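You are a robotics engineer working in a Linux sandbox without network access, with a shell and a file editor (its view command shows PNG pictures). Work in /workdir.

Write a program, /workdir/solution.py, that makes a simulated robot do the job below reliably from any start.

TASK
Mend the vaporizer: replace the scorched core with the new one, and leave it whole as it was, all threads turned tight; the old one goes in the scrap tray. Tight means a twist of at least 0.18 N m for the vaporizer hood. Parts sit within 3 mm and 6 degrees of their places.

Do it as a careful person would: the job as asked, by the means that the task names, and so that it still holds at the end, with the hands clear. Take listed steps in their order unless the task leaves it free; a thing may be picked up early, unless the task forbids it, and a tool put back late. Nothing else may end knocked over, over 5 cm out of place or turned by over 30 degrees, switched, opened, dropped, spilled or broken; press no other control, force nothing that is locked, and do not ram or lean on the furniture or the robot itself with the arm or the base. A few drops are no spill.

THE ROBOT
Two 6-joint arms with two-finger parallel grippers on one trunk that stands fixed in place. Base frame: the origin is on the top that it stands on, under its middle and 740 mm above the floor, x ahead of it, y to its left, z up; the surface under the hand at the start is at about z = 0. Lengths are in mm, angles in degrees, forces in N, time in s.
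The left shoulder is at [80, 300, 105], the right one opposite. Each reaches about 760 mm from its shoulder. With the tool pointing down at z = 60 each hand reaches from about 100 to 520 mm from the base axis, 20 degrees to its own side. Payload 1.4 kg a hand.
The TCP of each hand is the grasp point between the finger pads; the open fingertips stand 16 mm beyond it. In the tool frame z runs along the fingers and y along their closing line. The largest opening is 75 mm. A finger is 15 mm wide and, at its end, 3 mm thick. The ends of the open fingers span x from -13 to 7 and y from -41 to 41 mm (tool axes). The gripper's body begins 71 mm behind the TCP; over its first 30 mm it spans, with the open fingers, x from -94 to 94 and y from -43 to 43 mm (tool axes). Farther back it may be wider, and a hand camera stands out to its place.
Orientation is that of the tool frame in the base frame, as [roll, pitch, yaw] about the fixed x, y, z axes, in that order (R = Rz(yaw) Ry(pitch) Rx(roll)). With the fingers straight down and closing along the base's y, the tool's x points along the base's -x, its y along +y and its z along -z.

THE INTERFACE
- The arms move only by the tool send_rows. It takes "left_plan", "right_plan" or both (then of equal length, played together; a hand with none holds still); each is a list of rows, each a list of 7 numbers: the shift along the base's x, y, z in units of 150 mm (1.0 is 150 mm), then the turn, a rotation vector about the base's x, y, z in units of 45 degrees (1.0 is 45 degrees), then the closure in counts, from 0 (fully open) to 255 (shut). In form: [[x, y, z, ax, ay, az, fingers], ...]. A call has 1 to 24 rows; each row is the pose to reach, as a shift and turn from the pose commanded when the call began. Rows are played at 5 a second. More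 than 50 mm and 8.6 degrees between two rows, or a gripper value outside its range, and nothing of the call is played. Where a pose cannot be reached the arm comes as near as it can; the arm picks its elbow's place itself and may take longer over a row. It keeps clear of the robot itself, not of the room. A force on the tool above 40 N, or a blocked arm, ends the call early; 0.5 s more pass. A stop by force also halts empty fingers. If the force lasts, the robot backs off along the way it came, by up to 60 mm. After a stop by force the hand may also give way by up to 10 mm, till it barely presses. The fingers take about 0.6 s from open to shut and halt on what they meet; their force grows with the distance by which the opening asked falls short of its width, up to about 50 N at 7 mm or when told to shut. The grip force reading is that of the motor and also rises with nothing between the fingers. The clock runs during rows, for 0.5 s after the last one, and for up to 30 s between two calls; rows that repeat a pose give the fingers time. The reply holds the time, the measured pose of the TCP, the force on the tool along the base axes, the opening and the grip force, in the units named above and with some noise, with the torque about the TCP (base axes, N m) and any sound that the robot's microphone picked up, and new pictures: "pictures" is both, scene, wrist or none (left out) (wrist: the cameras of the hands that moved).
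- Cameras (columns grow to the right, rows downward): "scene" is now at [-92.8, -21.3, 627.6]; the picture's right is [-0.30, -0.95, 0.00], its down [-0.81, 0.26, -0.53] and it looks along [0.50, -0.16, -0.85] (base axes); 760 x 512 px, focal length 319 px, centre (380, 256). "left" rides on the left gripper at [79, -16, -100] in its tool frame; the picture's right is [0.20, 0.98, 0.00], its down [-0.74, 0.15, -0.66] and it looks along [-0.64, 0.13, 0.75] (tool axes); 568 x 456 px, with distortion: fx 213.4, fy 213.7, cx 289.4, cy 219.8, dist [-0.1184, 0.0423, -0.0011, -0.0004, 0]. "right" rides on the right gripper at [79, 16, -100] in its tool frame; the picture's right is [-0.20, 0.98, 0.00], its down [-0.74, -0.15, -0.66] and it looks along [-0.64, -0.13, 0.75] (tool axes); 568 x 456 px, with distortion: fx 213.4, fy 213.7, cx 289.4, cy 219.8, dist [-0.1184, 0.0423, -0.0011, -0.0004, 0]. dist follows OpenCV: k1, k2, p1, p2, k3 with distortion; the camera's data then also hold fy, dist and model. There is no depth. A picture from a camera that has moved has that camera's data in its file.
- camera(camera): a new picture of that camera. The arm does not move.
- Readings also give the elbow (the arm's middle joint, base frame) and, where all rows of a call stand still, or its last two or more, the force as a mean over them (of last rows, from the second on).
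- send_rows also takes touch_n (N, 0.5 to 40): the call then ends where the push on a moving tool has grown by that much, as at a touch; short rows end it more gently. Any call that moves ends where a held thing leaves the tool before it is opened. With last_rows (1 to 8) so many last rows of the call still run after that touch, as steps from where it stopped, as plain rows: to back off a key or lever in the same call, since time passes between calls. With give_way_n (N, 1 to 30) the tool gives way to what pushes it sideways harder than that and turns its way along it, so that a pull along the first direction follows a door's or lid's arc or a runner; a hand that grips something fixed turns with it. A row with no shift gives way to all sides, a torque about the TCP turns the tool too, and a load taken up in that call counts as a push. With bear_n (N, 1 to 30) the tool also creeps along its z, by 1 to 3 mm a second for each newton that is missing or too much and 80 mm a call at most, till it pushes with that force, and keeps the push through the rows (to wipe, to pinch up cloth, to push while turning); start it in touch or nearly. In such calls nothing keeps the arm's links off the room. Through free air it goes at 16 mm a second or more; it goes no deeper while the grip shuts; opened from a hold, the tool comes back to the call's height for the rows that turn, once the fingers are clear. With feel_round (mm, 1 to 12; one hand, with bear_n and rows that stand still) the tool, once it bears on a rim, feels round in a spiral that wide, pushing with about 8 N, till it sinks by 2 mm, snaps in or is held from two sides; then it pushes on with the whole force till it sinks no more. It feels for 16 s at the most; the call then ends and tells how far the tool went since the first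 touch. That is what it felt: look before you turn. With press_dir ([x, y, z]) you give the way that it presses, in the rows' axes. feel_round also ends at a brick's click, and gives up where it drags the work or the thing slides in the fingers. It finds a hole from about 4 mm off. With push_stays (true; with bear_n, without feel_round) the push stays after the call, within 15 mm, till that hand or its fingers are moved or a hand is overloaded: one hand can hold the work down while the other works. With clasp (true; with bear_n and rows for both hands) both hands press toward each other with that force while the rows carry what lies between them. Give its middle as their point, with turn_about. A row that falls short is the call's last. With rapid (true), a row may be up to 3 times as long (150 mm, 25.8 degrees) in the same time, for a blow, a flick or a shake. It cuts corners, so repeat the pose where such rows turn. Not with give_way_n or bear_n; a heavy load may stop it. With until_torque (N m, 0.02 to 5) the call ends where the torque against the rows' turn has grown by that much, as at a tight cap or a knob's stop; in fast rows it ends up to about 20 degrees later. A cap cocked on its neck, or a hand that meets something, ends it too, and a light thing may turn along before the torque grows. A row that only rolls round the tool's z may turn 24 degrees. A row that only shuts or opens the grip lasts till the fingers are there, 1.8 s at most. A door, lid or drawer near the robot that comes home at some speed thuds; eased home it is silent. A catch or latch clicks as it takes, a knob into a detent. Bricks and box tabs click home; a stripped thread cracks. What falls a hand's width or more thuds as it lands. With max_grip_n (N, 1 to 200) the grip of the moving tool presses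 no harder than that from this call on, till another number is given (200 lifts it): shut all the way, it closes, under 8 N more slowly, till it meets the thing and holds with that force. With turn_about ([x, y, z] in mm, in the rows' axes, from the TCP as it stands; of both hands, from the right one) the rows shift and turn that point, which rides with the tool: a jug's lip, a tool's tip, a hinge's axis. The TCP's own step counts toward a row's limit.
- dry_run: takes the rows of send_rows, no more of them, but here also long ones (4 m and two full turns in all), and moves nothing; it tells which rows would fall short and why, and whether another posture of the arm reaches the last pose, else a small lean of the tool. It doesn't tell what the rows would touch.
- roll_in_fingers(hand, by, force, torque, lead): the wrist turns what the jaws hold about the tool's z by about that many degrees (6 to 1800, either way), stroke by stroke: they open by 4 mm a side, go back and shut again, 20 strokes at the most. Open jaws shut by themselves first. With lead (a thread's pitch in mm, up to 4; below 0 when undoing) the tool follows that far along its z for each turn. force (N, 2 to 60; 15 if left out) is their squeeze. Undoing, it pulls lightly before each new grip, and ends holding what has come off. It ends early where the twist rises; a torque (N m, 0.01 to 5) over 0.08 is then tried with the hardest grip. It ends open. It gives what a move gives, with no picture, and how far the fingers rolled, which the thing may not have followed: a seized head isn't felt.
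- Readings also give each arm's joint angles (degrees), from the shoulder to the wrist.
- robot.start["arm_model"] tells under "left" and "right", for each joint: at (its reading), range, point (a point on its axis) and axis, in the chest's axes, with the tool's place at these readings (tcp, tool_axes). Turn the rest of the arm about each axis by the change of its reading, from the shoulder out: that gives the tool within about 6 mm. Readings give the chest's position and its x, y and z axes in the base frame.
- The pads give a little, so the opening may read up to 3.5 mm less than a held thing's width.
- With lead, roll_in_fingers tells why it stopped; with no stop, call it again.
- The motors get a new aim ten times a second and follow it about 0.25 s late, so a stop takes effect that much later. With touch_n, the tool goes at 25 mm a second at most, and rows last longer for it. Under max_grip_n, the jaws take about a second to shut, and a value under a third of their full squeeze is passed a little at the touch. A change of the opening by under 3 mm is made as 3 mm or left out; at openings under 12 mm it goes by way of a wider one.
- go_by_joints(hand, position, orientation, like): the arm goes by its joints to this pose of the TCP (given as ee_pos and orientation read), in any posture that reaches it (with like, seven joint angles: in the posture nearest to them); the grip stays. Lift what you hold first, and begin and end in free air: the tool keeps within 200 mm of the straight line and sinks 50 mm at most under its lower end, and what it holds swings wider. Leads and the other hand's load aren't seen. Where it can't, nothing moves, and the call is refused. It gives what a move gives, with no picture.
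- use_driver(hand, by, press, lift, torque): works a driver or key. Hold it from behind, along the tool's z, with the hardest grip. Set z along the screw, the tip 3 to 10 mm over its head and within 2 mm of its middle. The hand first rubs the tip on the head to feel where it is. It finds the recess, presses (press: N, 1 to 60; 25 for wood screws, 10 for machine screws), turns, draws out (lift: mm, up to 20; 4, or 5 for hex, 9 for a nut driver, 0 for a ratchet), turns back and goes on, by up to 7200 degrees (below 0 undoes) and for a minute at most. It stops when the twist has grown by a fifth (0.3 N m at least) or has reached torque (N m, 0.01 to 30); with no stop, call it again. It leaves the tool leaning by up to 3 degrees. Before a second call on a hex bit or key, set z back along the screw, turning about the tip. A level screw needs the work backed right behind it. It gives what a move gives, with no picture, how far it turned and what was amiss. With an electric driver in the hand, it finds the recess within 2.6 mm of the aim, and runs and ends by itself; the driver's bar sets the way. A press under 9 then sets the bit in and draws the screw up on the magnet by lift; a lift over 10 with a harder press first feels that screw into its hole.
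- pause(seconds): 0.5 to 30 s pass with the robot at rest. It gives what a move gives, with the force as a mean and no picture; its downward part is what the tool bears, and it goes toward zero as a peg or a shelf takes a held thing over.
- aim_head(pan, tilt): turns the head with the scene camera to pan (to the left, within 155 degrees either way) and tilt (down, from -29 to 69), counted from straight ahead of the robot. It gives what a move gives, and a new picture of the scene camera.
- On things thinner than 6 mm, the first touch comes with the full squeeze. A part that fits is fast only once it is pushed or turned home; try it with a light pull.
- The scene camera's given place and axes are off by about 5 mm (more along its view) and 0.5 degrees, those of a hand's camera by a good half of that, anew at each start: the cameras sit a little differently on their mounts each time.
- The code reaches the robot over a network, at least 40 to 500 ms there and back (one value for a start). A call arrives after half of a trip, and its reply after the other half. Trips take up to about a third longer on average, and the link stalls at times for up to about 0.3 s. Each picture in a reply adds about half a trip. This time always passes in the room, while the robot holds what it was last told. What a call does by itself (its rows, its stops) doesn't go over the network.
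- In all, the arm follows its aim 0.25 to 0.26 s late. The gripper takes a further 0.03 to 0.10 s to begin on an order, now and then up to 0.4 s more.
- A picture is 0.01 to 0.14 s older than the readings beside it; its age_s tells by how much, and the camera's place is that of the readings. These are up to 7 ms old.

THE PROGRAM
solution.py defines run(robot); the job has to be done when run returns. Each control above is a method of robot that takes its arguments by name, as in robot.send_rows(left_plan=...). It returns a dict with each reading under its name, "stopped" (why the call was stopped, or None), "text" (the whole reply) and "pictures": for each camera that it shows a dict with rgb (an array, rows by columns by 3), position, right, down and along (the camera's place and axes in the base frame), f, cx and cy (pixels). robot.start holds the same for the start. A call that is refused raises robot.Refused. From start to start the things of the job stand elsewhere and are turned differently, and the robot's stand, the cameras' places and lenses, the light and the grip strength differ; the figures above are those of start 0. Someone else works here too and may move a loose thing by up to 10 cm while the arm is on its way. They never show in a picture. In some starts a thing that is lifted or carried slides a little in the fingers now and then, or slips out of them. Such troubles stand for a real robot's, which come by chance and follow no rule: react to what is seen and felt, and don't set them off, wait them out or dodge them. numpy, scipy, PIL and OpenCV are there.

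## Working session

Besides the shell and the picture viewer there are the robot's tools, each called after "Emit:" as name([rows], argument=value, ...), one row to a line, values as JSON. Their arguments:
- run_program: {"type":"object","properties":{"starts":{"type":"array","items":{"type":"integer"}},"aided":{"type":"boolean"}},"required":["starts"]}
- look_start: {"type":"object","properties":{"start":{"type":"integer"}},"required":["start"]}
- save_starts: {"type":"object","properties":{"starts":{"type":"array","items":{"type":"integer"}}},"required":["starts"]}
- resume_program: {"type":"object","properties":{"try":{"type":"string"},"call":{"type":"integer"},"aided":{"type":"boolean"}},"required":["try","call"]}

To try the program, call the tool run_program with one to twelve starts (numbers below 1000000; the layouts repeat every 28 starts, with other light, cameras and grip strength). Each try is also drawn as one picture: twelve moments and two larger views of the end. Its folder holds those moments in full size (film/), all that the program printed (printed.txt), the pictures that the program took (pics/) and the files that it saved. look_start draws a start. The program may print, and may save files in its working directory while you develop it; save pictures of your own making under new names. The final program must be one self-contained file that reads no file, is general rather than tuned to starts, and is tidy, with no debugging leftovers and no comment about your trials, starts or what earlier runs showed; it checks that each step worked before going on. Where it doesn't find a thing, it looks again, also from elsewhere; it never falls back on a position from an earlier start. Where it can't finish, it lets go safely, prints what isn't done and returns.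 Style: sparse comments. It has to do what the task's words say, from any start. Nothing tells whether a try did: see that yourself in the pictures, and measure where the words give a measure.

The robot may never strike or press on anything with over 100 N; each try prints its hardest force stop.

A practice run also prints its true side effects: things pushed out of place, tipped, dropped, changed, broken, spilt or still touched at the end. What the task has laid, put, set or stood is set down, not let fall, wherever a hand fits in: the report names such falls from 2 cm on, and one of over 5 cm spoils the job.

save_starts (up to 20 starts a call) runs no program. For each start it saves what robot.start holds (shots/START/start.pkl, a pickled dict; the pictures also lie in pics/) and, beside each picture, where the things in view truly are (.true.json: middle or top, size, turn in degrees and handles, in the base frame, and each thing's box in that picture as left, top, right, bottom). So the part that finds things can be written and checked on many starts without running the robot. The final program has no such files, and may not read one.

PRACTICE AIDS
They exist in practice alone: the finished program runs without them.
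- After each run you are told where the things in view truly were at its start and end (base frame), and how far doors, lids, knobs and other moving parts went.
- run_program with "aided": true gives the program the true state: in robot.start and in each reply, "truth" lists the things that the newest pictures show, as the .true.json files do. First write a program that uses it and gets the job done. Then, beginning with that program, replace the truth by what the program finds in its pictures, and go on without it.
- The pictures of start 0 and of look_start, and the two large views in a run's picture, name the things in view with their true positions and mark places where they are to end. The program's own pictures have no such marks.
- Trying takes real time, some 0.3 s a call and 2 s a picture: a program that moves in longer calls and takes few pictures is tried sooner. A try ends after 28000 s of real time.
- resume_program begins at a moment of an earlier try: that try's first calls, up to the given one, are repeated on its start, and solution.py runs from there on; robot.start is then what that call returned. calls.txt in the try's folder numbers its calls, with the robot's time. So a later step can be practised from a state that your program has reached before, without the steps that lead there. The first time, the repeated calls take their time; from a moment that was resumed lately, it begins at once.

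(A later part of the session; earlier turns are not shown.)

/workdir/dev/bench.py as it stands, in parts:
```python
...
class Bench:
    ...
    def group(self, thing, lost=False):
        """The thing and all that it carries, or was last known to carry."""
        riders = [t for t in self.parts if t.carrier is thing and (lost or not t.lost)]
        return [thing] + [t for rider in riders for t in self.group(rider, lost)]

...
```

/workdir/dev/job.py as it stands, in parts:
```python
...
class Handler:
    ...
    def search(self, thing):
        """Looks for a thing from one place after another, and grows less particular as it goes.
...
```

```bash
cd /workdir/dev; sed -n 381,760p job.py
```

```text
        self.travel(raised(tool, 30))
        self.set_down(tool)
        self.let_go(part)

    def fish_out(self, part):
        """Pinches a part that is hemmed in, in whichever way the hand fits, and lays it aside."""
        arm, middle, best = self.arm, np.maximum(part.centre, [-np.inf, -np.inf, 12]), (np.inf, None, None)
        for turn, lean in product(range(-105, 106, 15), range(-30, 61, 15)):
            tool = hand_pose(middle, arm.chain.bearing(middle) + turn, lean)
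            width = 2 * np.abs(part.span(pose(r=rot([90, 0, 0])) @ inv(tool) @ part.pose)).max()
            path = [arm.joints_for(raised(tool, z), margin=3) for z in (0, 25)]
            if width < 66 and all(q is not None for q in path) and not self.astride(tool, width + 10):
                solid, cost = self.clearance(path, width + 10, [part])
                if solid.min() > 1.5:
                    best = min(best, (cost.sum() + width / 5 + abs(lean - 10) / 15, tool, width), key=lambda b: b[0])
        print('FISH', part.name, round(best[0], 1), best[2], best[1] is not None and (heading_of(best[1]), tilt_of(best[1])))  #DEV
        _, tool, width = best
        if tool is None:
            raise OutOfReach(f'the {part.name} cannot be taken from where it is')
        arm.set_width(width + 10)
        self.travel(raised(tool, 25))
        arm.settle(tool, 2.5, 2.5)
        arm.set_width(0, max_grip_n=15)
        self.hold = part.hold._replace(width=arm.width, stop=0)
        if arm.width < 5:
            raise Mishap(f'the fingers missed the {part.name}')
        self.held, self.in_hand = part, inv(arm.pose) @ part.pose
        self.lay_aside(part)

    def insert(self, part, heading):
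        """Lowers the held part into its seat, working it round a little where it catches."""
        arm, bench = self.arm, self.bench
        seat = lambda z: pose([*self.axis_under(part), z], turned(heading))
        stages = [(part.entry, part.seat)]
        if part is bench.hood:
            stages = [(part.entry, part.entry - 10), (bench.base.height, part.seat)]
        elif self.hold.side:  # the finger inside the ring lands on the core
            stages = [(part.entry, part.entry - apply(inv(self.in_hand), 16 * UP)[2])]
        self.travel(self.tool_for(seat(part.entry + 9)), picture=True)
        for entry, end in stages:
            for attempt in range(4):
                if attempt or entry != part.entry:
                    arm.move(self.tool_for(seat(entry + 9)), step=6, picture=True)
                self.check_hold()
                arm.settle(self.tool_for(seat(entry + 2)), 1.1, 4, 7)
                down = self.tool_for(seat(end - 3))
                arm.move(down, step=3, picture=True)
                self.check_hold()
                for radius in (2.5, 4):
                    if part.pose[2, 3] > end + 2.2 and part is not bench.ring:
                        print('WIGGLE', part.name, radius)  #DEV
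                        arm.move(*[moved(down, radius * turned(a)[:, 0]) for a in range(0, 450, 45)], down, picture=True)
                        self.check_hold()
                if part.pose[2, 3] < end + 2.2 and tilt_of(part.pose) < 7:
                    break
                print('RETRY', part.name)  #DEV
            else:
                arm.move(self.tool_for(seat(part.entry + 9)), step=6)
                raise Mishap(f'the {part.name} does not go into its seat')

    def axis_under(self, part):
        bench = self.bench
        under = {bench.ring: bench.new, bench.chamber: bench.new, bench.cap: bench.chamber}.get(part, bench.base)
        return (.7 * under.centre + .3 * bench.base.centre)[:2]

    def let_go(self, part):
        bench = self.bench
        self.release()
        self.hold, part.doubt = None, 3.
        if norm(part.centre[:2] - bench.base.centre[:2]) < 20:
            bench.shift(part, raised(bench.base.pose, min(part.seat, part.pose[2, 3] + 1)))
            part.carrier = bench.base
        elif tilt_of(part.pose) < 20:
            bench.shift(part, pose(part.pose[:3, 3]))
        top = max(t.span(t.pose)[1] for t in bench.group(part))
        self.back_off(np.clip(top + 30 - self.arm.pose[2, 3], 18, 50))

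    def targets(self, part, goal):
        bench, tilt = self.bench, tilt_of(part.pose)
        if goal == 'seat':
            return [(0, pose([*bench.base.pose[:2, 3], part.entry + 3 if part is bench.ring else part.seat]))]
        if goal == 'tray':
            middle = bench.tray.pose[:3, 3] + 4 * UP
            toward = unit(np.r_[self.arm.chain.foot, 4] - middle)
            return [(d / 20 + t / 60, part.resting(middle + d * toward, 0, t))
                    for d in (0, 16) for t in (0, 90, 180) if abs(t - tilt) < 100]
        plate = [apply(bench.base.pose, [x, y, PLATE]) for x in (37, -37) for y in (33, -33)]
        table = list(self.free_spots(part))
        if part is bench.ring:
            return [(0, part.resting(spot)) for spot in plate] + [(12 + price, part.resting(spot)) for price, spot in table]
        tilts = [0] + [7, 11 if part is bench.mouth else 15, *[50] * (part is bench.cap), *part.rests] * int(tilt > 30)
        return [(price + min(t / 3, 18) + 8 * (t > 100), part.resting(spot, 0, t)) for price, spot in table for t in tilts]

    def put(self, part, goal, target):
        if goal == 'seat':
            return self.insert(part, heading_of(target))
        for _ in range(3):
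            self.travel(self.tool_for(raised(target, 30)), picture=True)
            self.check_hold()
            tray, before = self.bench.tray, self.bench.tray.centre
            if goal == 'tray' and not self.bench.find(tray, self.observe()):
                break
            target = moved(target, tray.centre - before)
            if norm(tray.centre - before) < 20:
                return self.set_down(self.tool_for(target))
        raise Mishap('the tray is not where it was')

    def transfer(self, part, goal):
        """Takes the part and puts it at the goal, or else stands it where it can be taken better."""
        bench, place = self.bench, self.bench.place_of(part)
        awkward = tilt_of(part.pose) > 12 and part is not bench.mouth or part is bench.ring and place != 'aside'
        lying, least, plan = tilt_of(part.pose) > 40, np.inf, None
        for aim in dict.fromkeys(['aside' if goal == 'seat' and awkward else goal, 'aside']):
            holds = part.fallen if lying else [part.hold]
            if part is bench.ring and place != 'seat':
                holds = BY_WALL if aim == 'seat' else part.fallen
            if plan is None or least > (20 if lying else 15 if part is bench.ring else 40):
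                price, way = self.plan(part, holds, self.targets(part, aim))
                if price < least - 10:
                    least, plan, goal = price, way, aim
        if plan is None:
            return self.fish_out(part)
        self.hold, pitch, start, end = plan
        self.reach_for(part, pitch, start)
        threaded = part is bench.hood and place in ('seat', 'thread')
        if threaded and goal != 'seat':
            self.unscrew(pitch)
        else:
            self.grip(part)
        if self.hold.stop:
            self.hop(part, end @ self.hold.tool(pitch))
        elif not (threaded and goal == 'seat'):
            self.lift(part)
            self.put(part, goal, end)
        if part is bench.hood and goal == 'seat':
            self.screw_on(pitch)
        self.let_go(part)

    def needs(self, part):
        """What has to be seen to before the part goes into its seat."""
        bench = self.bench
        under = bench.parts[bench.parts.index(part) - 1]
        if self.on_stack(part.pose) or under is bench.old:
            return None
        if part is bench.hood and bench.mouth not in bench.group(part) and not bench.mouth.checked:
            return bench.mouth, 'aside'
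        return None if under.checked else (under, 'seat')

    def advance(self, part, goal):
        """Does the next thing that gets the part to its goal; tells whether it is seen to be there."""
        bench = self.bench
        for thing in [bench.base] + [bench.tray] * (goal == 'tray'):
            if thing.lost:
                self.search(thing)
            self.make_way(thing.centre)
        self.look_at(part)
        if self.arm is not self.main:
            self.transfer(part, 'aside')
            self.change_arms()
        elif bench.place_of(part) == goal:
            return True
        elif goal == 'seat' and self.needs(part):
            self.bring(*self.needs(part))
        else:
            self.transfer(part, goal)
        return False

    def bring(self, part, goal):
        """Gets a part into its seat, onto the table or into the tray. What one arm cannot get at, the other fetches."""
        misses = changes = 0
        for _ in range(20):
            TAG[0] = part.name.split()[-1] + '>' + goal  #DEV
            try:
                if misses >= 3 and not self.on_stack(part.pose):
                    misses, changes = 0, changes + 1
                    if changes > 3:
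                        break
                    if norm(part.centre[:2] - self.idle.chain.foot) < 600:
                        self.change_arms()
                part.checked = self.advance(part, goal)
                if part.checked:
                    return
            except Mishap as mishap:
                print('MISHAP', mishap)  #DEV
                misses += 3 if isinstance(mishap, OutOfReach) else not self.held
                self.recover()
        raise Trouble(f'the {part.name} could not be moved')

    def change_arms(self):
        self.withdraw()
        self.arm = self.idle
        if not self.arm.mounted:
            self.calibrate()

    def calibrate(self):
        """Learns how the arm is bent by looking at the vaporizer from three sides. Gives the pictures."""
        arm, bench, base, pictures = self.arm, self.bench, self.bench.base, []
        for turn, back, z in [(0, 35, 240), (35, 30, 225), (-35, 30, 225)] * 2:
            if base.lost:
                self.search(base)
            heading = arm.chain.bearing(base.centre) + turn
            with suppress(Mishap):
                self.travel(hand_pose(base.pose[:3, 3] + turned(heading) @ [-back, 0, z], heading, 25), picture=True)
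                pictures.append(self.observe())
            if len(pictures) == 3:
                break
        return pictures

    def recover(self):
        """After a mishap: sets down what is still in the fingers, opens them and backs off."""
        arm, part = self.arm, self.held
        for other in self.bench.parts:
            other.checked = False
        with suppress(Trouble):
            arm.relax()
            self.carry_along()
            if part and self.gripping() and self.bench.place_of(part) not in ('seat', 'thread'):
                return self.lay_aside(part)
        self.carry_along()
        self.held = None
        if part:
            part.lost = True
        with suppress(Mishap):
            if self.hold and arm.width < self.hold.opening - 3:
                arm.set_width(self.hold.opening)
            self.back_off(30)

    def gripping(self):
        return abs(self.arm.width - self.hold.width + 1) < 4 and self.arm.force > 4.5

    def back_off(self, by):
        self.arm.move(raised(self.arm.pose, by), step=8, give=30, picture=True)


class Job(Handler):
    def survey(self):
        """Finds the things and picks the arm."""
        bench, base = self.bench, self.bench.base
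        if not bench.find(base, self.scene_picture(self.robot.start)):
            self.search(base)
        self.arm = self.main = min(self.arms, key=lambda a: norm(a.chain.foot - base.centre[:2]))
        for arm in self.arms:
            bench.map_table(arm.picture())
        pictures = self.calibrate()
        if not pictures:
            raise Trouble('the vaporizer cannot be made out')
        pictures.append(self.scene(np.r_[self.arm.chain.foot + [280, 0], 0]))
        with suppress(Mishap):
            self.withdraw(picture=True)
            pictures.append(self.observe())
        for thing in (bench.tray, bench.new):
            if not bench.accept(thing, max((bench.sight(thing, pic) for pic in pictures), key=lambda s: s.odds), 2):
                self.search(thing)

    def on_hood(self, pitch, turn, rise=0.):
        hood, base = self.bench.hood, self.bench.base
        return hand_pose([*base.pose[:2, 3], hood.pose[2, 3] + hood.hold.height + rise], self.arm.chain.bearing(base.centre) + turn, pitch)

    def sweep(self, pitch):
        """How far the hand can swing round the hood, each way from where it is."""
        ends = []
        for step in (-5, 5):
            turn = self.turn_now()
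            while abs(turn + step) < 66 or abs(turn + step) < abs(turn):
                path = [self.arm.joints_for(self.on_hood(pitch, turn + step, z - self.bench.hood.pose[2, 3]), margin=4) for z in (60, 86)]
                if any(q is None for q in path) or self.clearance(path, 75, [self.bench.base, self.bench.hood])[1].max() > 1.2:
                    break
                turn += step
            ends.append(turn)
        print('   sweep', ends)  #DEV
        if ends[1] - ends[0] < 25:
            raise Trouble('there is no room to turn the hood')
        return ends

    def turn_now(self):
        return wrap(heading_of(self.arm.pose) - self.arm.chain.bearing(self.bench.base.centre))

    def swing(self, pitch, to, rise=0., press=0., **options):
        start = self.turn_now()
        shares = np.linspace(0, 1, int(abs(to - start) / 13) + 2)[1:]
        return self.arm.move(*[self.on_hood(pitch, start + s * (to - start), s * rise - press) for s in shares], **options)

    def regrip(self, pitch, turn, squeeze=None):
        """Opens, swings back, measures the hood's height and grips it again."""
        hood, base = self.bench.hood, self.bench.base
        if self.held:
            self.release()
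        self.bench.shift(hood, raised(base.pose, hood.pose[2, 3]))
        self.swing(pitch, turn, picture=True)
        if not self.bench.refine(hood, self.observe(), [.6, .6, 1.2, .6, .6, 0]):
            raise Mishap('the hood is not on its thread')
        self.grip(hood, squeeze)

    def comes_off(self):
        """Tries the hood with a light pull."""
        arm, hood, level = self.arm, self.bench.hood, self.arm.pose
        for rise in (12, 21):
            arm.move(raised(level, rise), step=3, picture=True)
            self.check_hold()
            if hood.pose[2, 3] > hood.seat + 3:
                return True
            if arm.pull > 6:
                break
        arm.move(level, step=3)
        return False

    def unscrew(self, pitch):
        """Turns the hood till it comes off, and ends holding it."""
        hood, home = self.bench.hood, self.turn_now()
        self.bench.tight = False
        if hood.pose[2, 3] > hood.seat - 1.5:
            self.grip(hood)
            if self.comes_off():
                return
        first, last = self.sweep(pitch)
        for _ in range(int(2400 / (last - first))):
            loose = hood.pose[2, 3] > hood.seat - 1.5
            end = max(home, first + 25) if loose else last
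            self.regrip(pitch, first, 45 if hood.pose[2, 3] < HOME + 1 else None)
            self.swing(pitch, end, min(PITCH * (end - first) / 360, max(hood.seat - hood.pose[2, 3], 0)))
            if loose and self.comes_off():
                return
        raise Trouble('the hood does not come off')

    def screw_on(self, pitch):
        """Turns the hood down till it is tight; one that binds too early is taken off again."""
        self.turn_down(pitch)
        self.bench.tight = bool(self.bench.hood.pose[2, 3] < HOME + 3)
        print('>> TIGHT', self.bench.hood.pose[2, 3], self.arm.twist)  #DEV
        if not self.bench.tight:
            self.unscrew(pitch)
            raise Mishap('the hood binds on its thread')

    def turn_down(self, pitch):
        arm, hood, strained = self.arm, self.bench.hood, 0
        last, first = self.sweep(pitch)
        for _ in range(int(2200 / (first - last))):
            sink = min(PITCH * (self.turn_now() - last) / 360, max(hood.pose[2, 3] - HOME, 0))
            if not self.swing(pitch, last, -sink, 2, turn=4 if hood.pose[2, 3] < HOME + 2.5 else 7, until_torque=.15):
                self.carry_along()
                for turn in np.arange(self.turn_now() - 3, last, -2):
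                    self.swing(pitch, turn, rest=2)
                    strained += 2 * (arm.twist > TIGHT)
                    if arm.twist > FIRM or strained > 45:
                        return
            self.regrip(pitch, first, 200 if hood.pose[2, 3] < HOME + 3.5 else None)
        raise Mishap('the hood does not tighten')

    def mend(self, steps):
        """Works through the steps, striking out each one that is done."""
        self.survey()
        while steps:
            self.bring(*steps[0])
            for rider in self.bench.group(steps.pop(0)[0], lost=True):
                if rider.lost:
                    with suppress(Trouble):
                        self.search(rider)


def run(robot):
    job = Job(robot)
    JOB.append(job)  #DEV
    bench = job.bench
    steps = [(part, 'aside') for part in (bench.mouth, bench.hood, bench.chamber, bench.ring)]
    steps += [(bench.old, 'tray')] + [(part, 'seat') for part in bench.parts[1:]]
    try:
        job.mend(steps)
        print('DONE')  #DEV
    except Trouble as trouble:
        traceback.print_exc(file=__import__('sys').stdout)  #DEV
        job.recover()
        words = {'aside': 'taken off', 'tray': 'put in the scrap tray', 'seat': 'fitted'}
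        print(f'Stopped: {trouble}. Not done:', ', '.join(f'{part.name} {words[goal]}' for part, goal in steps))
    with suppress(Trouble):
        job.withdraw()
```

```bash
cd /workdir/dev; cat bench.py; cat shapes.py
```

```text
from arm import *  #DEV
from typing import NamedTuple

CELL, CORNER = 8., np.array([-100., -850])
CELLS = np.dstack([*np.meshgrid(np.arange(-100, 800, CELL), np.arange(-850, 850, CELL), indexing='ij')])
# Where the robot stands, and what its shoulders hide.
ROBOT_GROUND = (CELLS[..., 0] < 150) | (norm(np.abs(CELLS) - [90, 380], axis=2) < 200)
HOME, PITCH, TIGHT, FIRM = 62., 3., .27, .45
HEAD_POST = [(lathe('hand', (0, 0), (r, 0), (r, top), (0, top)), pose(r=turned(0, lean))) for r, top, lean in ((46, 90, 0), (38, 600, -13))]


class Thing:
    """distinct: how seldom anything else looks like it, in log odds. trust: the same for its last sighting.
    doubt: how far its pose may be off."""

    def __init__(self, name, shapes, radius, height, colours, distinct):
        self.name, self.shapes, self.radius, self.height = name, shapes, radius, height
        self.colours, self.distinct = colours, distinct
        self.pose, self.carrier, self.doubt, self.trust, self.lost, self.not_at = pose(), None, 0., 5., True, []

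    def bodies(self):
        return [(shape, self.pose) for shape in self.shapes]

    def middle(self, at):
        return apply(at, UP * self.height / 2)

    @property
    def centre(self):
        return self.middle(self.pose)

    def stances(self, spot):
        """The ways it may stand there, each with how far it may be off."""
        return [(pose(spot, turned(heading)), [18, 18, 0, 0, 0, 14]) for heading in range(0, 180, 30)]


class Sighting(NamedTuple):
    """members: the thing and the riders seen on it."""
    odds: float
    pose: np.ndarray
    members: list
    doubt: float = 0.
    trust: float = 0.


class Hold(NamedTuple):
    """Where the fingertips go on a part. They shut to the opening `stop`, with at most `squeeze` newtons."""
    height: float
    width: float
    squeeze: float
    lean: float
    side: float = 0.
    stop: float = 0.

    @property
    def opening(self):
        return self.width + (14 if self.side or self.stop else 20)

    def tool(self, pitch):
        corner = 7 * abs(np.sin(np.radians(pitch))) * bool(self.stop)
        return hand_pose([0, self.side, self.height + corner], 0, pitch)


# Held across, the soft ring turns oval and would not go over the core.
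BY_WALL = [Hold(12.5, 7.5, 15, 2, side=side) for side in (14.7, -14.7)]
DEEP = [Hold(height, 37, 200, 2, stop=34) for height in (1, 4, 7)]


class Part(Thing):
    """seat, entry: the height of its foot when in place, and when just clear of what it sits on.
    rests: the tilts at which it may lie. fallen: the holds for it when it does not stand upright."""

    def __init__(self, name, shape, colours, distinct, seat, entry, rests, hold, *fallen):
        super().__init__(name, [shape], shape.radius, shape.height, colours, distinct)
        self.seat, self.entry, self.rests, self.hold, self.fallen = seat, entry, rests, hold, fallen
        self.checked = False

    def span(self, at):
        """Its lowest and highest point."""
        r, z = self.shapes[0].rz.T
        along, across = at[2, 3] + z * at[2, 2], r * norm(at[:2, 2])
        return (along - across).min(), (along + across).max()

    def resting(self, spot, heading=0., tilt=0.):
        at = pose(spot, turned(heading, tilt)) @ pose(-UP * self.height / 2)
        return raised(at, spot[2] - self.span(at)[0])

    def stances(self, spot):
        off = 5 + self.height / 10
        return ([(self.resting(spot, 0, tilt), [off, off, 3, 0, 0, 0]) for tilt in (0, 180)]
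                + [(self.resting(spot, heading, tilt), [off, off, 3, 5, 5, 18]) for heading in range(0, 360, 40) for tilt in self.rests])

    def leanings(self, middle):
        """The ways it may be propped against something."""
        return [(pose(middle, turned(heading, tilt)) @ pose(-UP * self.height / 2), [6, 6, 5, 12, 12, 12])
                for heading in range(0, 360, 45) for tilt in (25, 55, 125, 155)]

    def balls(self, at):
        ring = [[self.radius * np.cos(a), self.radius * np.sin(a), z]
                for a in np.arange(8) * np.pi / 4 for z in (0, self.height / 2, self.height)]
        return np.c_[apply(at, ring), np.zeros(len(ring))]


def box_mean(image, uv, half):
    """The mean of an image over squares round these pixels."""
    total, size = cv2.integral(np.float32(image), sdepth=cv2.CV_64F), image.shape[::-1]
    (u0, v0), (u1, v1) = (np.rint(uv + .5 + s * half[:, None]).clip(0, size).astype(int).T for s in (-1, 1))
    return (total[v1, u1] - total[v0, u1] - total[v1, u0] + total[v0, u0]) / ((u1 - u0) * (v1 - v0)).clip(1)


class Bench:
    """What is known about the table and the things on it."""

    def __init__(self):
        self.base = Thing('vaporizer', BASE, 90, 76, ['wood', 'teal'], 17)
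        self.tray = Thing('scrap tray', TRAY, 78, 22, ['tray'], 23)
        as_core = 64, 76, [59, 103], Hold(35.5, 24, 25, 12), Hold(20, 37, 25, 12)
        self.old = Part('scorched core', core('scorch'), ['scorch'], 14.5, *as_core)
        self.new = Part('new core', core('ceramic'), ['ceramic'], 14, *as_core)
        self.ring = Part('seal ring', RING, ['red'], 17.5, 87, 105, [90], Hold(8.3, 37, 200, 2, stop=34.3), *DEEP)
        self.chamber = Part('herb chamber', CHAMBER, ['gold', 'black', 'steel'], 13.5, 97, 105, [90],
                            Hold(17, 37, 25, 15), Hold(20, 37, 25, 15))
        self.cap = Part('screen cap', CAP, ['gold'], 13.5, 125, 131, [90],
                        Hold(17, 37, 20, 12), Hold(13, 37, 20, 12), Hold(3, 37, 20, 12))
        self.hood = Part('vaporizer hood', HOOD, ['teal'], 14.5, 71, 141, [90], Hold(69, 54, 35, 20), Hold(62, 54, 35, 20))
        self.mouth = Part('mouthpiece', MOUTH, ['wood', 'black'], 18, 146, 158, [98], Hold(41, 14.5, 25, 20), Hold(23, 26.5, 25, 20))
        self.parts = [self.old, self.new, self.ring, self.chamber, self.cap, self.hood, self.mouth]
        self.things = [self.base, self.tray, *self.parts]
        self.hosts = {self.cap: self.chamber, self.mouth: self.hood}
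        for part in set(self.parts) - {self.new}:
            part.pose, part.carrier = pose(UP * (HOME if part is self.hood else part.seat)), self.hosts.get(part, self.base)
            part.doubt, part.lost = 1.5, False
        self.tight = True
        self.bare = np.zeros(CELLS.shape[:2], bool)
        self.room = np.zeros(self.bare.shape)

    def group(self, thing, lost=False):
        """The thing and all that it carries, or was last known to carry."""
        riders = [t for t in self.parts if t.carrier is thing and (lost or not t.lost)]
        return [thing] + [t for rider in riders for t in self.group(rider, lost)]

    def others(self, *things):
        return [t for t in self.things if not t.lost and t not in things]

    def bodies(self, things):
        return [body for t in things for body in t.bodies()]

    def shift(self, thing, to):
        motion = to @ inv(thing.pose)
        for t in self.group(thing, lost=True):
            t.pose = motion @ t.pose

    def map_table(self, pic):
        """Notes where the table is seen bare; room is the distance to what is not accounted for."""
        uv = pic.project(np.dstack([CELLS, np.zeros(self.bare.shape)]))
        self.bare |= pic.inside(uv) & (pic.sample(uv, cv2.erode(pic.shows('table'), np.ones((5, 5)))) > .8)
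        known = self.bare | ROBOT_GROUND
        for t in self.things:
            known |= norm(CELLS - t.centre[:2], axis=2) < t.radius + 14
        known = ndimage.median_filter(known, 5)
        self.room = CELL * (ndimage.distance_transform_edt(known) - ndimage.distance_transform_edt(~known))

    def room_at(self, pts, room=None):
        return ndimage.map_coordinates(self.room if room is None else room, ((pts[:, :2] - CORNER) / CELL).T, order=1, mode='nearest')

    def distance(self, pts, skip):
        """How far points are from the things, and from what may stand on unknown ground.
        That is taken to be the taller the more ground it covers, and to lean back a little."""
        feet = pts - pts[:, 2:] * [.5, 0, 1]
        tall = (-6 * self.room_at(feet, ndimage.minimum_filter(self.room, 21))).clip(0, 270)
        heap = np.maximum(self.room_at(feet) - .15 * pts[:, 2], pts[:, 2] - tall)
        solid = [shape.distance(apply(inv(t), pts)) for shape, t in self.bodies(self.others(*skip)) + HEAD_POST]
        return np.min(solid, 0), heap

    def hidden(self, part, eye):
        """The share of a part that other things hide from there."""
        rays = part.balls(part.pose)[:, :3] - eye
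        depth = [shape.hit(apply(inv(t), eye), unit(rays) @ t[:3, :3])[0]
                 for shape, t in self.bodies(self.others(*self.group(part))) + HEAD_POST]
        return np.mean(np.min(depth, 0) < norm(rays, axis=1) - 2 * part.radius)

    def refine(self, thing, pic, spread, pivot=None, drops=(0,)):
        """Fits a thing to the picture near where it is thought to be, or that much lower; tells whether it is there."""
        others, fits = pic.hand + self.bodies(self.others(*self.group(thing))), []
        for drop in drops:
            lower = [(shape, raised(t, -drop)) for shape, t in self.bodies(self.group(thing))]
            motion, found, _ = pic.fit(lower, others, thing.centre if pivot is None else pivot, spread)
            own, _, rim = pic.agreement([(shape, motion @ t) for shape, t in lower], others)
            fits.append((found * own * rim * (.9 if drop else 1), found, motion @ raised(thing.pose, -drop)))
        _, found, at = max(fits, key=lambda fit: fit[0])
        self.fits = fits  #DEV
        seen(thing, at, found, pic)  #DEV
        if found > .4:
            self.shift(thing, at)
        return found > .4

    def footing(self, xy):
        """The points of the table, the tray or the vaporizer's plate at these places."""
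        spots = np.pad(np.atleast_2d(xy), ((0, 0), (0, 1)))
        for t, half, level in ((self.base, [68, 63], PLATE), (self.tray, [60, 45], 4)):
            spots[(np.abs(apply(inv(t.pose), spots)[:, :2]) < half).all(1) & (not t.lost), 2] = level
        return spots.squeeze()

    def spots(self, thing, pic, others):
        """Places on the table, tray or plate where the picture has an unexplained patch of the thing's colours."""
        coarse = np.dstack(np.meshgrid(*[np.arange(1.5, n, 4) for n in pic.size]))
        expected = np.uint8(pic.cast(coarse.reshape(-1, 2), others)[3]).reshape(coarse.shape[:2])
        expected = cv2.resize(expected, pic.size, interpolation=cv2.INTER_NEAREST)
        known = likeness(pic.tones, expected)
        spots = self.footing(CELLS.reshape(-1, 2)) * [1, 1, thing in self.parts]
        middles = spots + UP * min(thing.radius, thing.height / 2)
        uv, scale = pic.project(middles), pic.f[0] / apply(inv(pic.pose), middles)[:, 2].clip(30)
        wide = scale * (1.6 * max(thing.radius, thing.height / 2) + 10)
        free = pic.inside(uv) * (3 * box_mean(known * (expected < STUFF['hand']), uv, wide) - .5).clip(0, 1)
        free *= (CELL * ndimage.distance_transform_edt(~self.bare).ravel() < thing.radius + 30) | (spots[:, 2] > 0)
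        for colour in thing.colours:
            own = pic.shows(colour) * (1 - known)
            if colour == 'steel':  # it mirrors what is round it, and shows by its edges
                spread = lambda image, n: cv2.morphologyEx(image, cv2.MORPH_GRADIENT, np.ones((n, n)))
                own = (spread(pic.tones[..., 0], 5) > .25) & (spread(expected, 11) == 0) & (expected < STUFF['hand'])
            patch = box_mean(own, uv, .8 * thing.radius * scale) - 2 * box_mean(own, uv, wide)
            for _ in range(3):
                i = (patch * free).argmax()
                if patch[i] * free[i] > .04:
                    yield spots[i]
                    free[norm(spots - spots[i], axis=1) < thing.radius + 8] = 0
        if thing is self.new and norm(thing.centre[:2] - self.base.centre[:2]) < 130:  # it has the plate's colour
            yield from apply(self.base.pose, [turned(heading) @ [46, 0, PLATE] for heading in range(0, 360, 36)])

    def seats(self, part):
        """The ways a part may sit on what it belongs on, each with how far it may be off."""
        host = self.hosts.get(part, self.base)
        for z in np.arange(HOME if part is self.hood else part.seat, part.entry + 3, 9):
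            yield self.seat_on(host, z), [3, 3, 4, 5, 5, 0]
        for heading in range(0, 360, 45) if part is self.ring else ():
            cocked = pose(apply(host.pose, UP * (part.entry - 2)), turned(heading, 30))
            yield cocked @ pose([4, 0, -3]), [3, 3, 3, 9, 9, 0]

    def seat_on(self, host, z):
        return host.pose @ pose(UP * (z - {self.base: 0, self.hood: HOME, self.chamber: self.chamber.seat}[host]))

    def rate(self, members, at, spread, pic, others):
        """Fits a thing and its riders from a guess, and rates the match."""
        thing = members[0]
        bodies = [(shape, at @ inv(thing.pose) @ t) for shape, t in self.bodies(members)]
        motion, found, _ = pic.fit(bodies, others, thing.middle(at), spread)
        at, middle = motion @ at, thing.middle(motion @ at)
        axis = apply(at, np.outer([.3, .5, .7], UP * thing.height))
        if found < .3 or tilt_of(at) > 55 and self.distance(axis, [*members, self.tray])[0].min() < 0:
            return Sighting(-99, at, members)
        odds = thing.distinct + pic.evidence([(s, motion @ t) for s, t in bodies], others)
        self.raw = odds  #DEV
        near = lambda spot, reach: np.exp(-(norm((middle - spot)[:2]) / reach) ** 2)
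        expected = 1.5 * near(thing.centre, 80) + thing.trust * (not thing.lost and thing.doubt < 7) * near(thing.centre, 20)
        expected -= 4 * sum(near(spot, 35) for spot in thing.not_at)
        doubt = max(2.5, (norm(at[:3, 3] - pic.pose[:3, 3]) - 140) / 35)
        return Sighting(odds + expected, at, members, doubt, np.clip(odds - 1, 0, 5))

    def sight(self, thing, pic):
        """The best match for a thing in a picture. It is sought farther and farther from where it should be."""
        group = self.group(thing, lost=thing in self.parts)
        sets = [group] + [[thing]] * (thing in self.parts and len(group) > 1)
        others, best = pic.hand + self.bodies(self.others(*group)), Sighting(-99, thing.pose, group)

        def better(guesses, unlikely=0):
            found = [self.rate(members, *guess, pic, others) for guess in guesses for members in sets]
            return max([best, *(s._replace(odds=s.odds - unlikely) for s in found)], key=lambda s: s.odds)

        if not thing.lost:
            lying = 8 < tilt_of(thing.pose) < 172
            tilt, off = 2.5 * (lying or thing.pose[2, 3] > 13), thing.doubt
            best = better([(thing.pose, [off, off, 3, tilt, tilt, 6 * lying] if thing in self.parts else [8, 8, 0, 0, 0, 4])])
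        if thing in self.parts and not self.hosts.get(thing, self.base).lost:
            best = better(self.seats(thing))
        if best.odds < 7:
            best = better(guess for spot in self.spots(thing, pic, others) for guess in thing.stances(spot))
        sure = best.odds > 7 and tilt_of(best.pose) < 50 and thing.doubt <= 3 and not thing.lost
        if thing in self.parts and best.odds > -15 and not sure:
            best = better(thing.stances(self.footing(thing.middle(best.pose)[:2])))
            if best.odds < 5 and best.doubt < 4:
                best = better(thing.leanings(thing.middle(best.pose)), 3)
        seen(thing, best.pose, best.odds, pic, 'any', len(best.members))  #DEV
        return best

    def accept(self, thing, sighting, least=0.):
        thing.lost = sighting.odds < least
        if thing.lost:
            return False
        for rider in self.group(thing, lost=True):
            rider.lost = rider not in sighting.members
        flipped = thing is self.ring and tilt_of(sighting.pose) > 100
        self.shift(thing, sighting.pose @ pose(UP * thing.height, turned(0, 180)) if flipped else sighting.pose)
        thing.doubt, thing.trust = sighting.doubt, sighting.trust
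        if thing in self.parts:
            on_base = self.base if self.footing(thing.centre[:2])[2] == PLATE else None
            thing.carrier = self.hosts.get(thing, self.base) if self.place_of(thing) == 'seat' else on_base
        return True

    def find(self, thing, pic):
        return self.accept(thing, self.sight(thing, pic))

    def place_of(self, part):
        at = inv(self.seat_on(self.hosts.get(part, self.base), part.seat)) @ part.pose
        off, proud, level = norm(at[:2, 3]), at[2, 3], self.footing(part.centre[:2])[2]
        if part is self.hood and off < 8 and tilt_of(at) < 8 and proud < 5:
            return 'seat' if self.tight else 'thread'
        if off < 4 and tilt_of(at) < 4 + 45 / part.height and -6 < proud < 3:
            return 'seat'
        if part is self.old and 0 < level < PLATE:
            return 'tray'
        if level == PLATE and not (part is self.ring and abs(part.pose[2, 3] - PLATE) < 3):
            return 'astray'
        return 'aside' if tilt_of(part.pose) < 8 or part in self.hosts else 'astray'
from vis import *  #DEV


def box(xs, ys, zs, stuff):
    return Convex([[x, y, z] for x in xs for y in ys for z in zs], stuff)


class HandShape:
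    """The gripper as its own camera sees it, in the tool frame."""

    def __init__(self, side):
        self.near = near = 1 if side == 'right' else -1
        blade = np.array([[6.3, 0, 14.3], [6.3, 2.7, 14.3], [-7, 0, 13.4], [-7, 2, 13.4], [-71.4, 3.4, -60],
                          [7, 0, -60], [7, 16.7, -60], [-50, 6, -60]])
        self.parts = [(Lathe((28.5, -200, 'hand'), (28.5, -85)), -44, 0),
                      (box((-85, -20), (-70, 70), (-55, -90), 'blind'), 0, 0),
                      (box((-30, 7), (-25 * near, 38 * near), (-62, -85), 'blind'), 0, -near),
                      (box((-60, 7), (0, 30 * near), (-67, -75), 'blind'), 0, near)]
        for s, y, z in ((near, 25.3, -55.1), (-near, 23.1, -49.4)):
            back = np.array([[6.3, 1, 3.9], [-8, 1, 3.9], [6.4, y, z], [6.4, y, -65.8], [6.4, 3, -65.8],
                             [-45, y, -68], [-45, 3, -68]])
            self.parts += [(Convex(v * [1, s, 1], 'hand'), 0, s) for v in (blade, back)]

    def bodies(self, tool, width):
        return [(shape, tool @ pose([x, s * width / 2, 0])) for shape, x, s in self.parts]

    def balls(self, width):
        """Spheres (x, y, z, radius) that roughly fill the hand."""
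        finger = np.array([[3, 1.5, 12, 4], [-5, 1.5, 12, 4], [2, 3, 0, 5], [-14, 2, 0, 5], [0, 5, -15, 7], [-26, 3, -15, 6],
                           [-3, 9, -32, 10], [-38, 4, -32, 8], [-6, 12, -54, 14], [-32, 8, -54, 14], [-60, 4, -54, 9],
                           [-84, 6, -55, 10], [-20, 10, -75, 16], [-55, 8, -75, 15]], float)
        finger[:, 1] += width / 2
        body = [[x, y, -80, 20] for x in (-14, -44, -72) for y in (-25, 0, 25)]
        body += [[-44, 0, -115, 32], [-44, 0, -160, 40], [10, 5 * self.near, -125, 14], [45, 10 * self.near, -120, 14],
                 [85, 17 * self.near, -107, 29]]
        return np.vstack([finger, finger * [1, -1, 1, 1], body])


class Tray(Slab):
    def distance(self, p):
        return np.maximum(super().distance(p), np.c_[self.half[:2] - np.abs(p[:, :2]), 4 * p[:, 2] - 30].min(1))


def lathe(stuff, *profile):
    return Lathe(*[(*p, stuff)[:3] for p in profile])


def core(stuff):
    return lathe(stuff, (0, 0), (10.7, 0), (12, 1.8), (12, 12), (18.5, 12), (18.5, 23), (12, 23), (12, 39.2), (10.7, 41), (0, 41))


PLATE = 58.2
BASE = [Slab(70, 65, 1.8, 56.3, 9, 'wood'), Slab(62.1, 57.3, 56.3, 58.2, .2, 'plate'),
        lathe('steel', (21.2, 58.2), (21.2, 73.4), (19.7, 76.1), (14.3, 76.1), (12.8, 74.4), (12.8, 60), (0, 60))]
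TRAY = [Tray(65, 50, 0, 22, 3, 'tray')]
RING = lathe('red', (13.2, 0), (18.6, 0), (18.6, 10), (13.2, 10), (13.2, 0))
CHAMBER = lathe('steel', (0, 9), (13, 9), (13, 0), (18.6, 0), (18.6, 26.1, 'black'), (18.6, 31), (18.6, 34), (14, 34), (14, 14), (0, 14))
CAP = lathe('gold', (0, 0), (11, 0), (12.5, 2), (12.5, 6), (18.5, 6), (18.5, 14.6), (17.1, 16.1), (0, 16.1))
HOOD = lathe('teal', (0, 80), (22, 80), (22, 0), (27, 0), (27, 29.7, 'black'), (27.1, 60.9), (27, 80.4), (21.6, 89), (13, 96), (0, 96))
MOUTH = lathe('black', (0, 0), (6.7, 0), (6.7, 12, 'wood'), (13.3, 12, 'wood'), (13.3, 24.6, 'wood'), (8.1, 24.6), (6.4, 54), (0, 54))
```

```bash
cd /workdir; ls; ls runs | tail -5; cat dev/devhead.py dev/devtail.py; cat > tmp/resid.py <<'E'
import glob,re,numpy as np
R=[]
for f in sorted(glob.glob('/workdir/runs/03[5-9]*/**/*.txt',recursive=True)+glob.glob('/workdir/runs/04*/**/*.txt',recursive=True)):
    for l in open(f,errors='ignore'):
        m=re.search(r'resid ([\d.]+) \[(.*?)\]',l)
        if m:
            v=np.array(m.group(2).split(),float);R.append((np.linalg.norm(v[:3]),float(m.group(1)),v,f))
R.sort(key=lambda r:-r[0]);print(len(R))
for r in R[:30]: print(round(r[0],1),r[1],r[2],r[3][14:])
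E
./py tmp/resid.py
```

```text
__pycache__
dev
pics
py
runs
shots
solution.py
start0
tmp
040_start260
040_start261
040_start262
040_start268
040_start270
def tr(a,*names):
    for t in a.reply.get("truth",[]):
        if any(n in t["name"] for n in names) and "centre" in t: print("      T",t["name"],t["centre"],t["yaw"],t["tilt"],t["foot_top_z"])
import pickle, contextlib, traceback, time, zlib
import numpy as np
np.set_printoptions(precision=2, suppress=True, linewidth=220)
LOG=[];TAG=[''];JOB=[];TRUTH={};FITS=[]
def thing(r,n):
    for t in r.get('truth',[]):
        if t['name']==n: return t
def _truth(r):
    if r.get('pictures'):
        for t in r.get('truth',[]):
            o=TRUTH.get(t['name'])
            if o and 'centre' in t and t['name'] in('desk vaporizer','scrap tray','leaflet') and np.abs(np.subtract(o['centre'],t['centre'])).max()>4: print('MOVED',t['name'],o['centre'],t['centre'],o['yaw'],t['yaw'])
            TRUTH[t['name']]=t
def note(a):
    r=a.reply;_truth(r);j=JOB[0] if JOB else None
    LOG.append(dict(h=a.side, r=r, cmd=a.cmd, pose=a.pose, mount=a.mount, tag=TAG[0], held=j and j.held and j.held.name, things=j and {t.name:t.pose for t in j.bench.things},snap=j and snap(j)))
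    extra=[l for l in r['text'].split('\n') if not l.startswith(('left_','right_','time','chest','head','left joints','right joints'))]
    print(len(LOG),TAG[0],a.pose[:3,3].round(1),'lag',gap(a.cmd,a.read)[[0,1,2,5]].round(1),'F',r[a.side+'_ft_force'],'Mz',a.twist,'w',a.width,r[a.side+'_finger_force'],*extra)
def note_scene(r):
    _truth(r);LOG.append(dict(h='scene',r=r,tag=TAG[0],snap=snap(JOB[0])));print(len(LOG),'scene')
def seen(th,at,found,pic,*more):
    t=thing(LOG[-1]['r'],{'vaporizer':'desk vaporizer'}.get(th.name,th.name)) if LOG else None;c=apply(at,UP*th.height/2)
    print('   fit',th.name,round(found,2),*more,c.round(1),'tilt',tilt_of(at).round(1),'moved',(c-th.centre).round(1) if th.pose is not None else '',*(('ERR',(c-t['centre']).round(1),'ttilt',t['tilt']) if t else ()))
    FITS.append(dict(name=th.name,call=len(LOG),at=at,found=found,truth=t,cam=pic.pose,hand=JOB[0].arm.pose,more=more,things={x.name:None if x.lost else x.pose for x in JOB[0].bench.things}))
def snap(j):
    return zlib.compress(pickle.dumps(([{k:(v[-1] if k=='closure' and isinstance(v,list) else v) for k,v in a.__dict__.items() if k not in('robot','chain','shape','reply')} for a in j.arms],j.arms.index(j.arm),j.held and j.held.name,(j.in_hand,j.hold and tuple(j.hold),j.bench.tight),{t.name:(t.pose,t.carrier and t.carrier.name,t.doubt,t.lost) for t in j.bench.things},j.bench.bare,j.bench.room.astype(np.int16))))
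def restore(robot,run,call):
    start,L=pickle.load(open(f'/workdir/runs/{run}/log.pkl','rb'));l=L[call-1]
    class R: pass
    r=R();r.start=start;j=Job(r);j.robot=robot;JOB.append(j);by={t.name:t for t in j.bench.things};by[None]=None
    for x in [dict(r=start)]+L[:call]: _truth(x['r'])
    if l.get('snap'):
        arms,k,held,j.in_hand,things,j.bench.bare,room=pickle.loads(zlib.decompress(l['snap']));j.bench.room=room*1.
        if isinstance(j.in_hand,tuple): j.in_hand,j.hold,j.bench.tight=j.in_hand[0],j.in_hand[1] and Hold(*j.in_hand[1]),(j.in_hand+(False,))[2]
        for a,d in zip(j.arms,arms): a.__dict__.update(d)
        j.main=[a for a in j.arms if a.side==L[5]['h']][0] if L[5]['h']!='scene' else j.arms[k]
        j.arm,j.held=j.arms[k],by[held]
        for n,(p,c,d,*lost) in things.items(): by[n].pose,by[n].carrier,by[n].doubt,by[n].lost=p,by[c],d,bool(lost and lost[0])
    for a in j.arms: a.robot=robot;a.reply=l['r']
    return j,l
_run = run
def run(robot):
    _truth(robot.start)
    with open('out.txt','w') as f, contextlib.redirect_stdout(f):
        try: _run(robot)
        except Exception: traceback.print_exc(file=f)
    [l['r'].update(pictures={k:dict(v,rgb=__import__('cv2').imencode('.jpg',v['rgb'],[1,97])[1]) for k,v in l['r']['pictures'].items()}) for l in LOG];pickle.dump((robot.start,LOG),open('log.pkl','wb'));pickle.dump(FITS,open('fits.pkl','wb'))
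    L=open('out.txt').readlines()
    print('cpu',round(time.process_time()),*[l.strip().replace('MISHAP ','').replace('the ','').split('hand): ')[-1].split(';')[0].split('. Not')[0][:70]+' |' for l in L if l.startswith(('MISHAP','MOVED','RETRY','WIGGLE','DONE','Stopped','DROP'))][-9:],L[-1][-160:] if not L[-1][0].isdigit() and 'resid' not in L[-1] else '')
2503
23.1 0.9 [-17.27  12.63  -8.71   2.43   3.78  -0.23] 038_start230/out.txt
22.7 0.16 [ 1.880e+00 -3.200e-01  2.266e+01  3.800e-01 -2.490e+00 -1.000e-02] 040_start259/out.txt
14.2 0.24 [ -2.14   0.06 -14.03   1.22   0.42  -0.04] 038_start234/out.txt
13.7 0.15 [ -4.49  -6.36 -11.26  -2.04   1.68   0.37] 038_start225/out.txt
13.2 0.15 [ -7.08  -3.59 -10.58  -1.68   2.68   0.16] 038_start234/out.txt
12.4 0.15 [-7.59  0.96 -9.79  0.19  2.57  0.12] 036_start174/out.txt
12.4 0.15 [-8.09  1.96 -9.17  0.45  3.01  0.35] 037_start203/out.txt
11.7 0.17 [ -3.48  -1.62 -11.04  -1.52   0.99   0.2 ] 035_start183/out.txt
11.4 0.24 [  1.6   -0.42 -11.26   0.9    0.87  -0.07] 036_start191/out.txt
11.2 0.15 [-5.07 -6.52 -7.59 -1.92  1.69  0.13] 038_start231/out.txt
10.9 0.15 [-5.72 -4.91 -7.91 -1.78  1.4   0.07] 040_start255/out.txt
10.9 0.15 [-3.22 -3.9  -9.66 -1.17  1.13  0.25] 035_start180/out.txt
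10.9 0.15 [-6.55 -2.93 -8.21 -0.88  2.37  0.1 ] 038_start282/out.txt
10.8 0.17 [-5.22  0.09 -9.48  0.05  1.9  -0.37] 035_start185/out.txt
10.8 0.15 [-2.87 -2.97 -9.95 -1.16  0.89 -0.25] 040_start257/out.txt
10.7 0.17 [-3.66 -1.44 -9.94 -1.14  1.23 -0.28] 035_start182/out.txt
10.6 0.15 [-4.51 -0.37 -9.6  -1.08  1.33  0.02] 039_start244/out.txt
10.6 0.15 [-7.84 -0.3  -7.07 -0.29  2.36 -0.21] 038_start228/out.txt
10.4 0.15 [-3.96 -3.11 -9.09 -1.37  1.12 -0.16] 036_start168/out.txt
10.3 0.15 [-2.44 -3.09  9.54 -0.47 -0.64  0.02] 040_start270/out.txt
10.2 0.15 [-2.76 -1.9  -9.62 -0.47  1.52  0.1 ] 036_start193/out.txt
9.6 0.15 [-2.79 -3.5  -8.52 -1.29  0.91  0.18] 040_start252/out.txt
9.6 0.15 [-2.07 -1.6  -9.19 -1.13  0.95 -0.27] 039_start236/out.txt
9.4 0.15 [-3.01 -1.41 -8.78 -1.27  0.99  0.4 ] 036_start169/out.txt
9.3 0.15 [-2.83 -2.24 -8.57 -1.48  0.82 -0.01] 036_start190/out.txt
9.2 0.47 [-8.28  3.09  2.65 -0.13 -0.24  0.52] 038_start230/out.txt
9.2 0.15 [-2.28 -2.25 -8.62 -1.27  0.91 -0.43] 040_start260/out.txt
9.2 0.47 [-4.65 -2.52 -7.5  -1.06  0.89 -0.01] 040_start258/out.txt
9.1 0.15 [-1.94 -0.88 -8.85 -0.96  1.11 -0.19] 037_start222/out.txt
9.1 0.15 [-2.44  0.64 -8.72  0.23  1.73 -0.28] 036_start166/out.txt
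```

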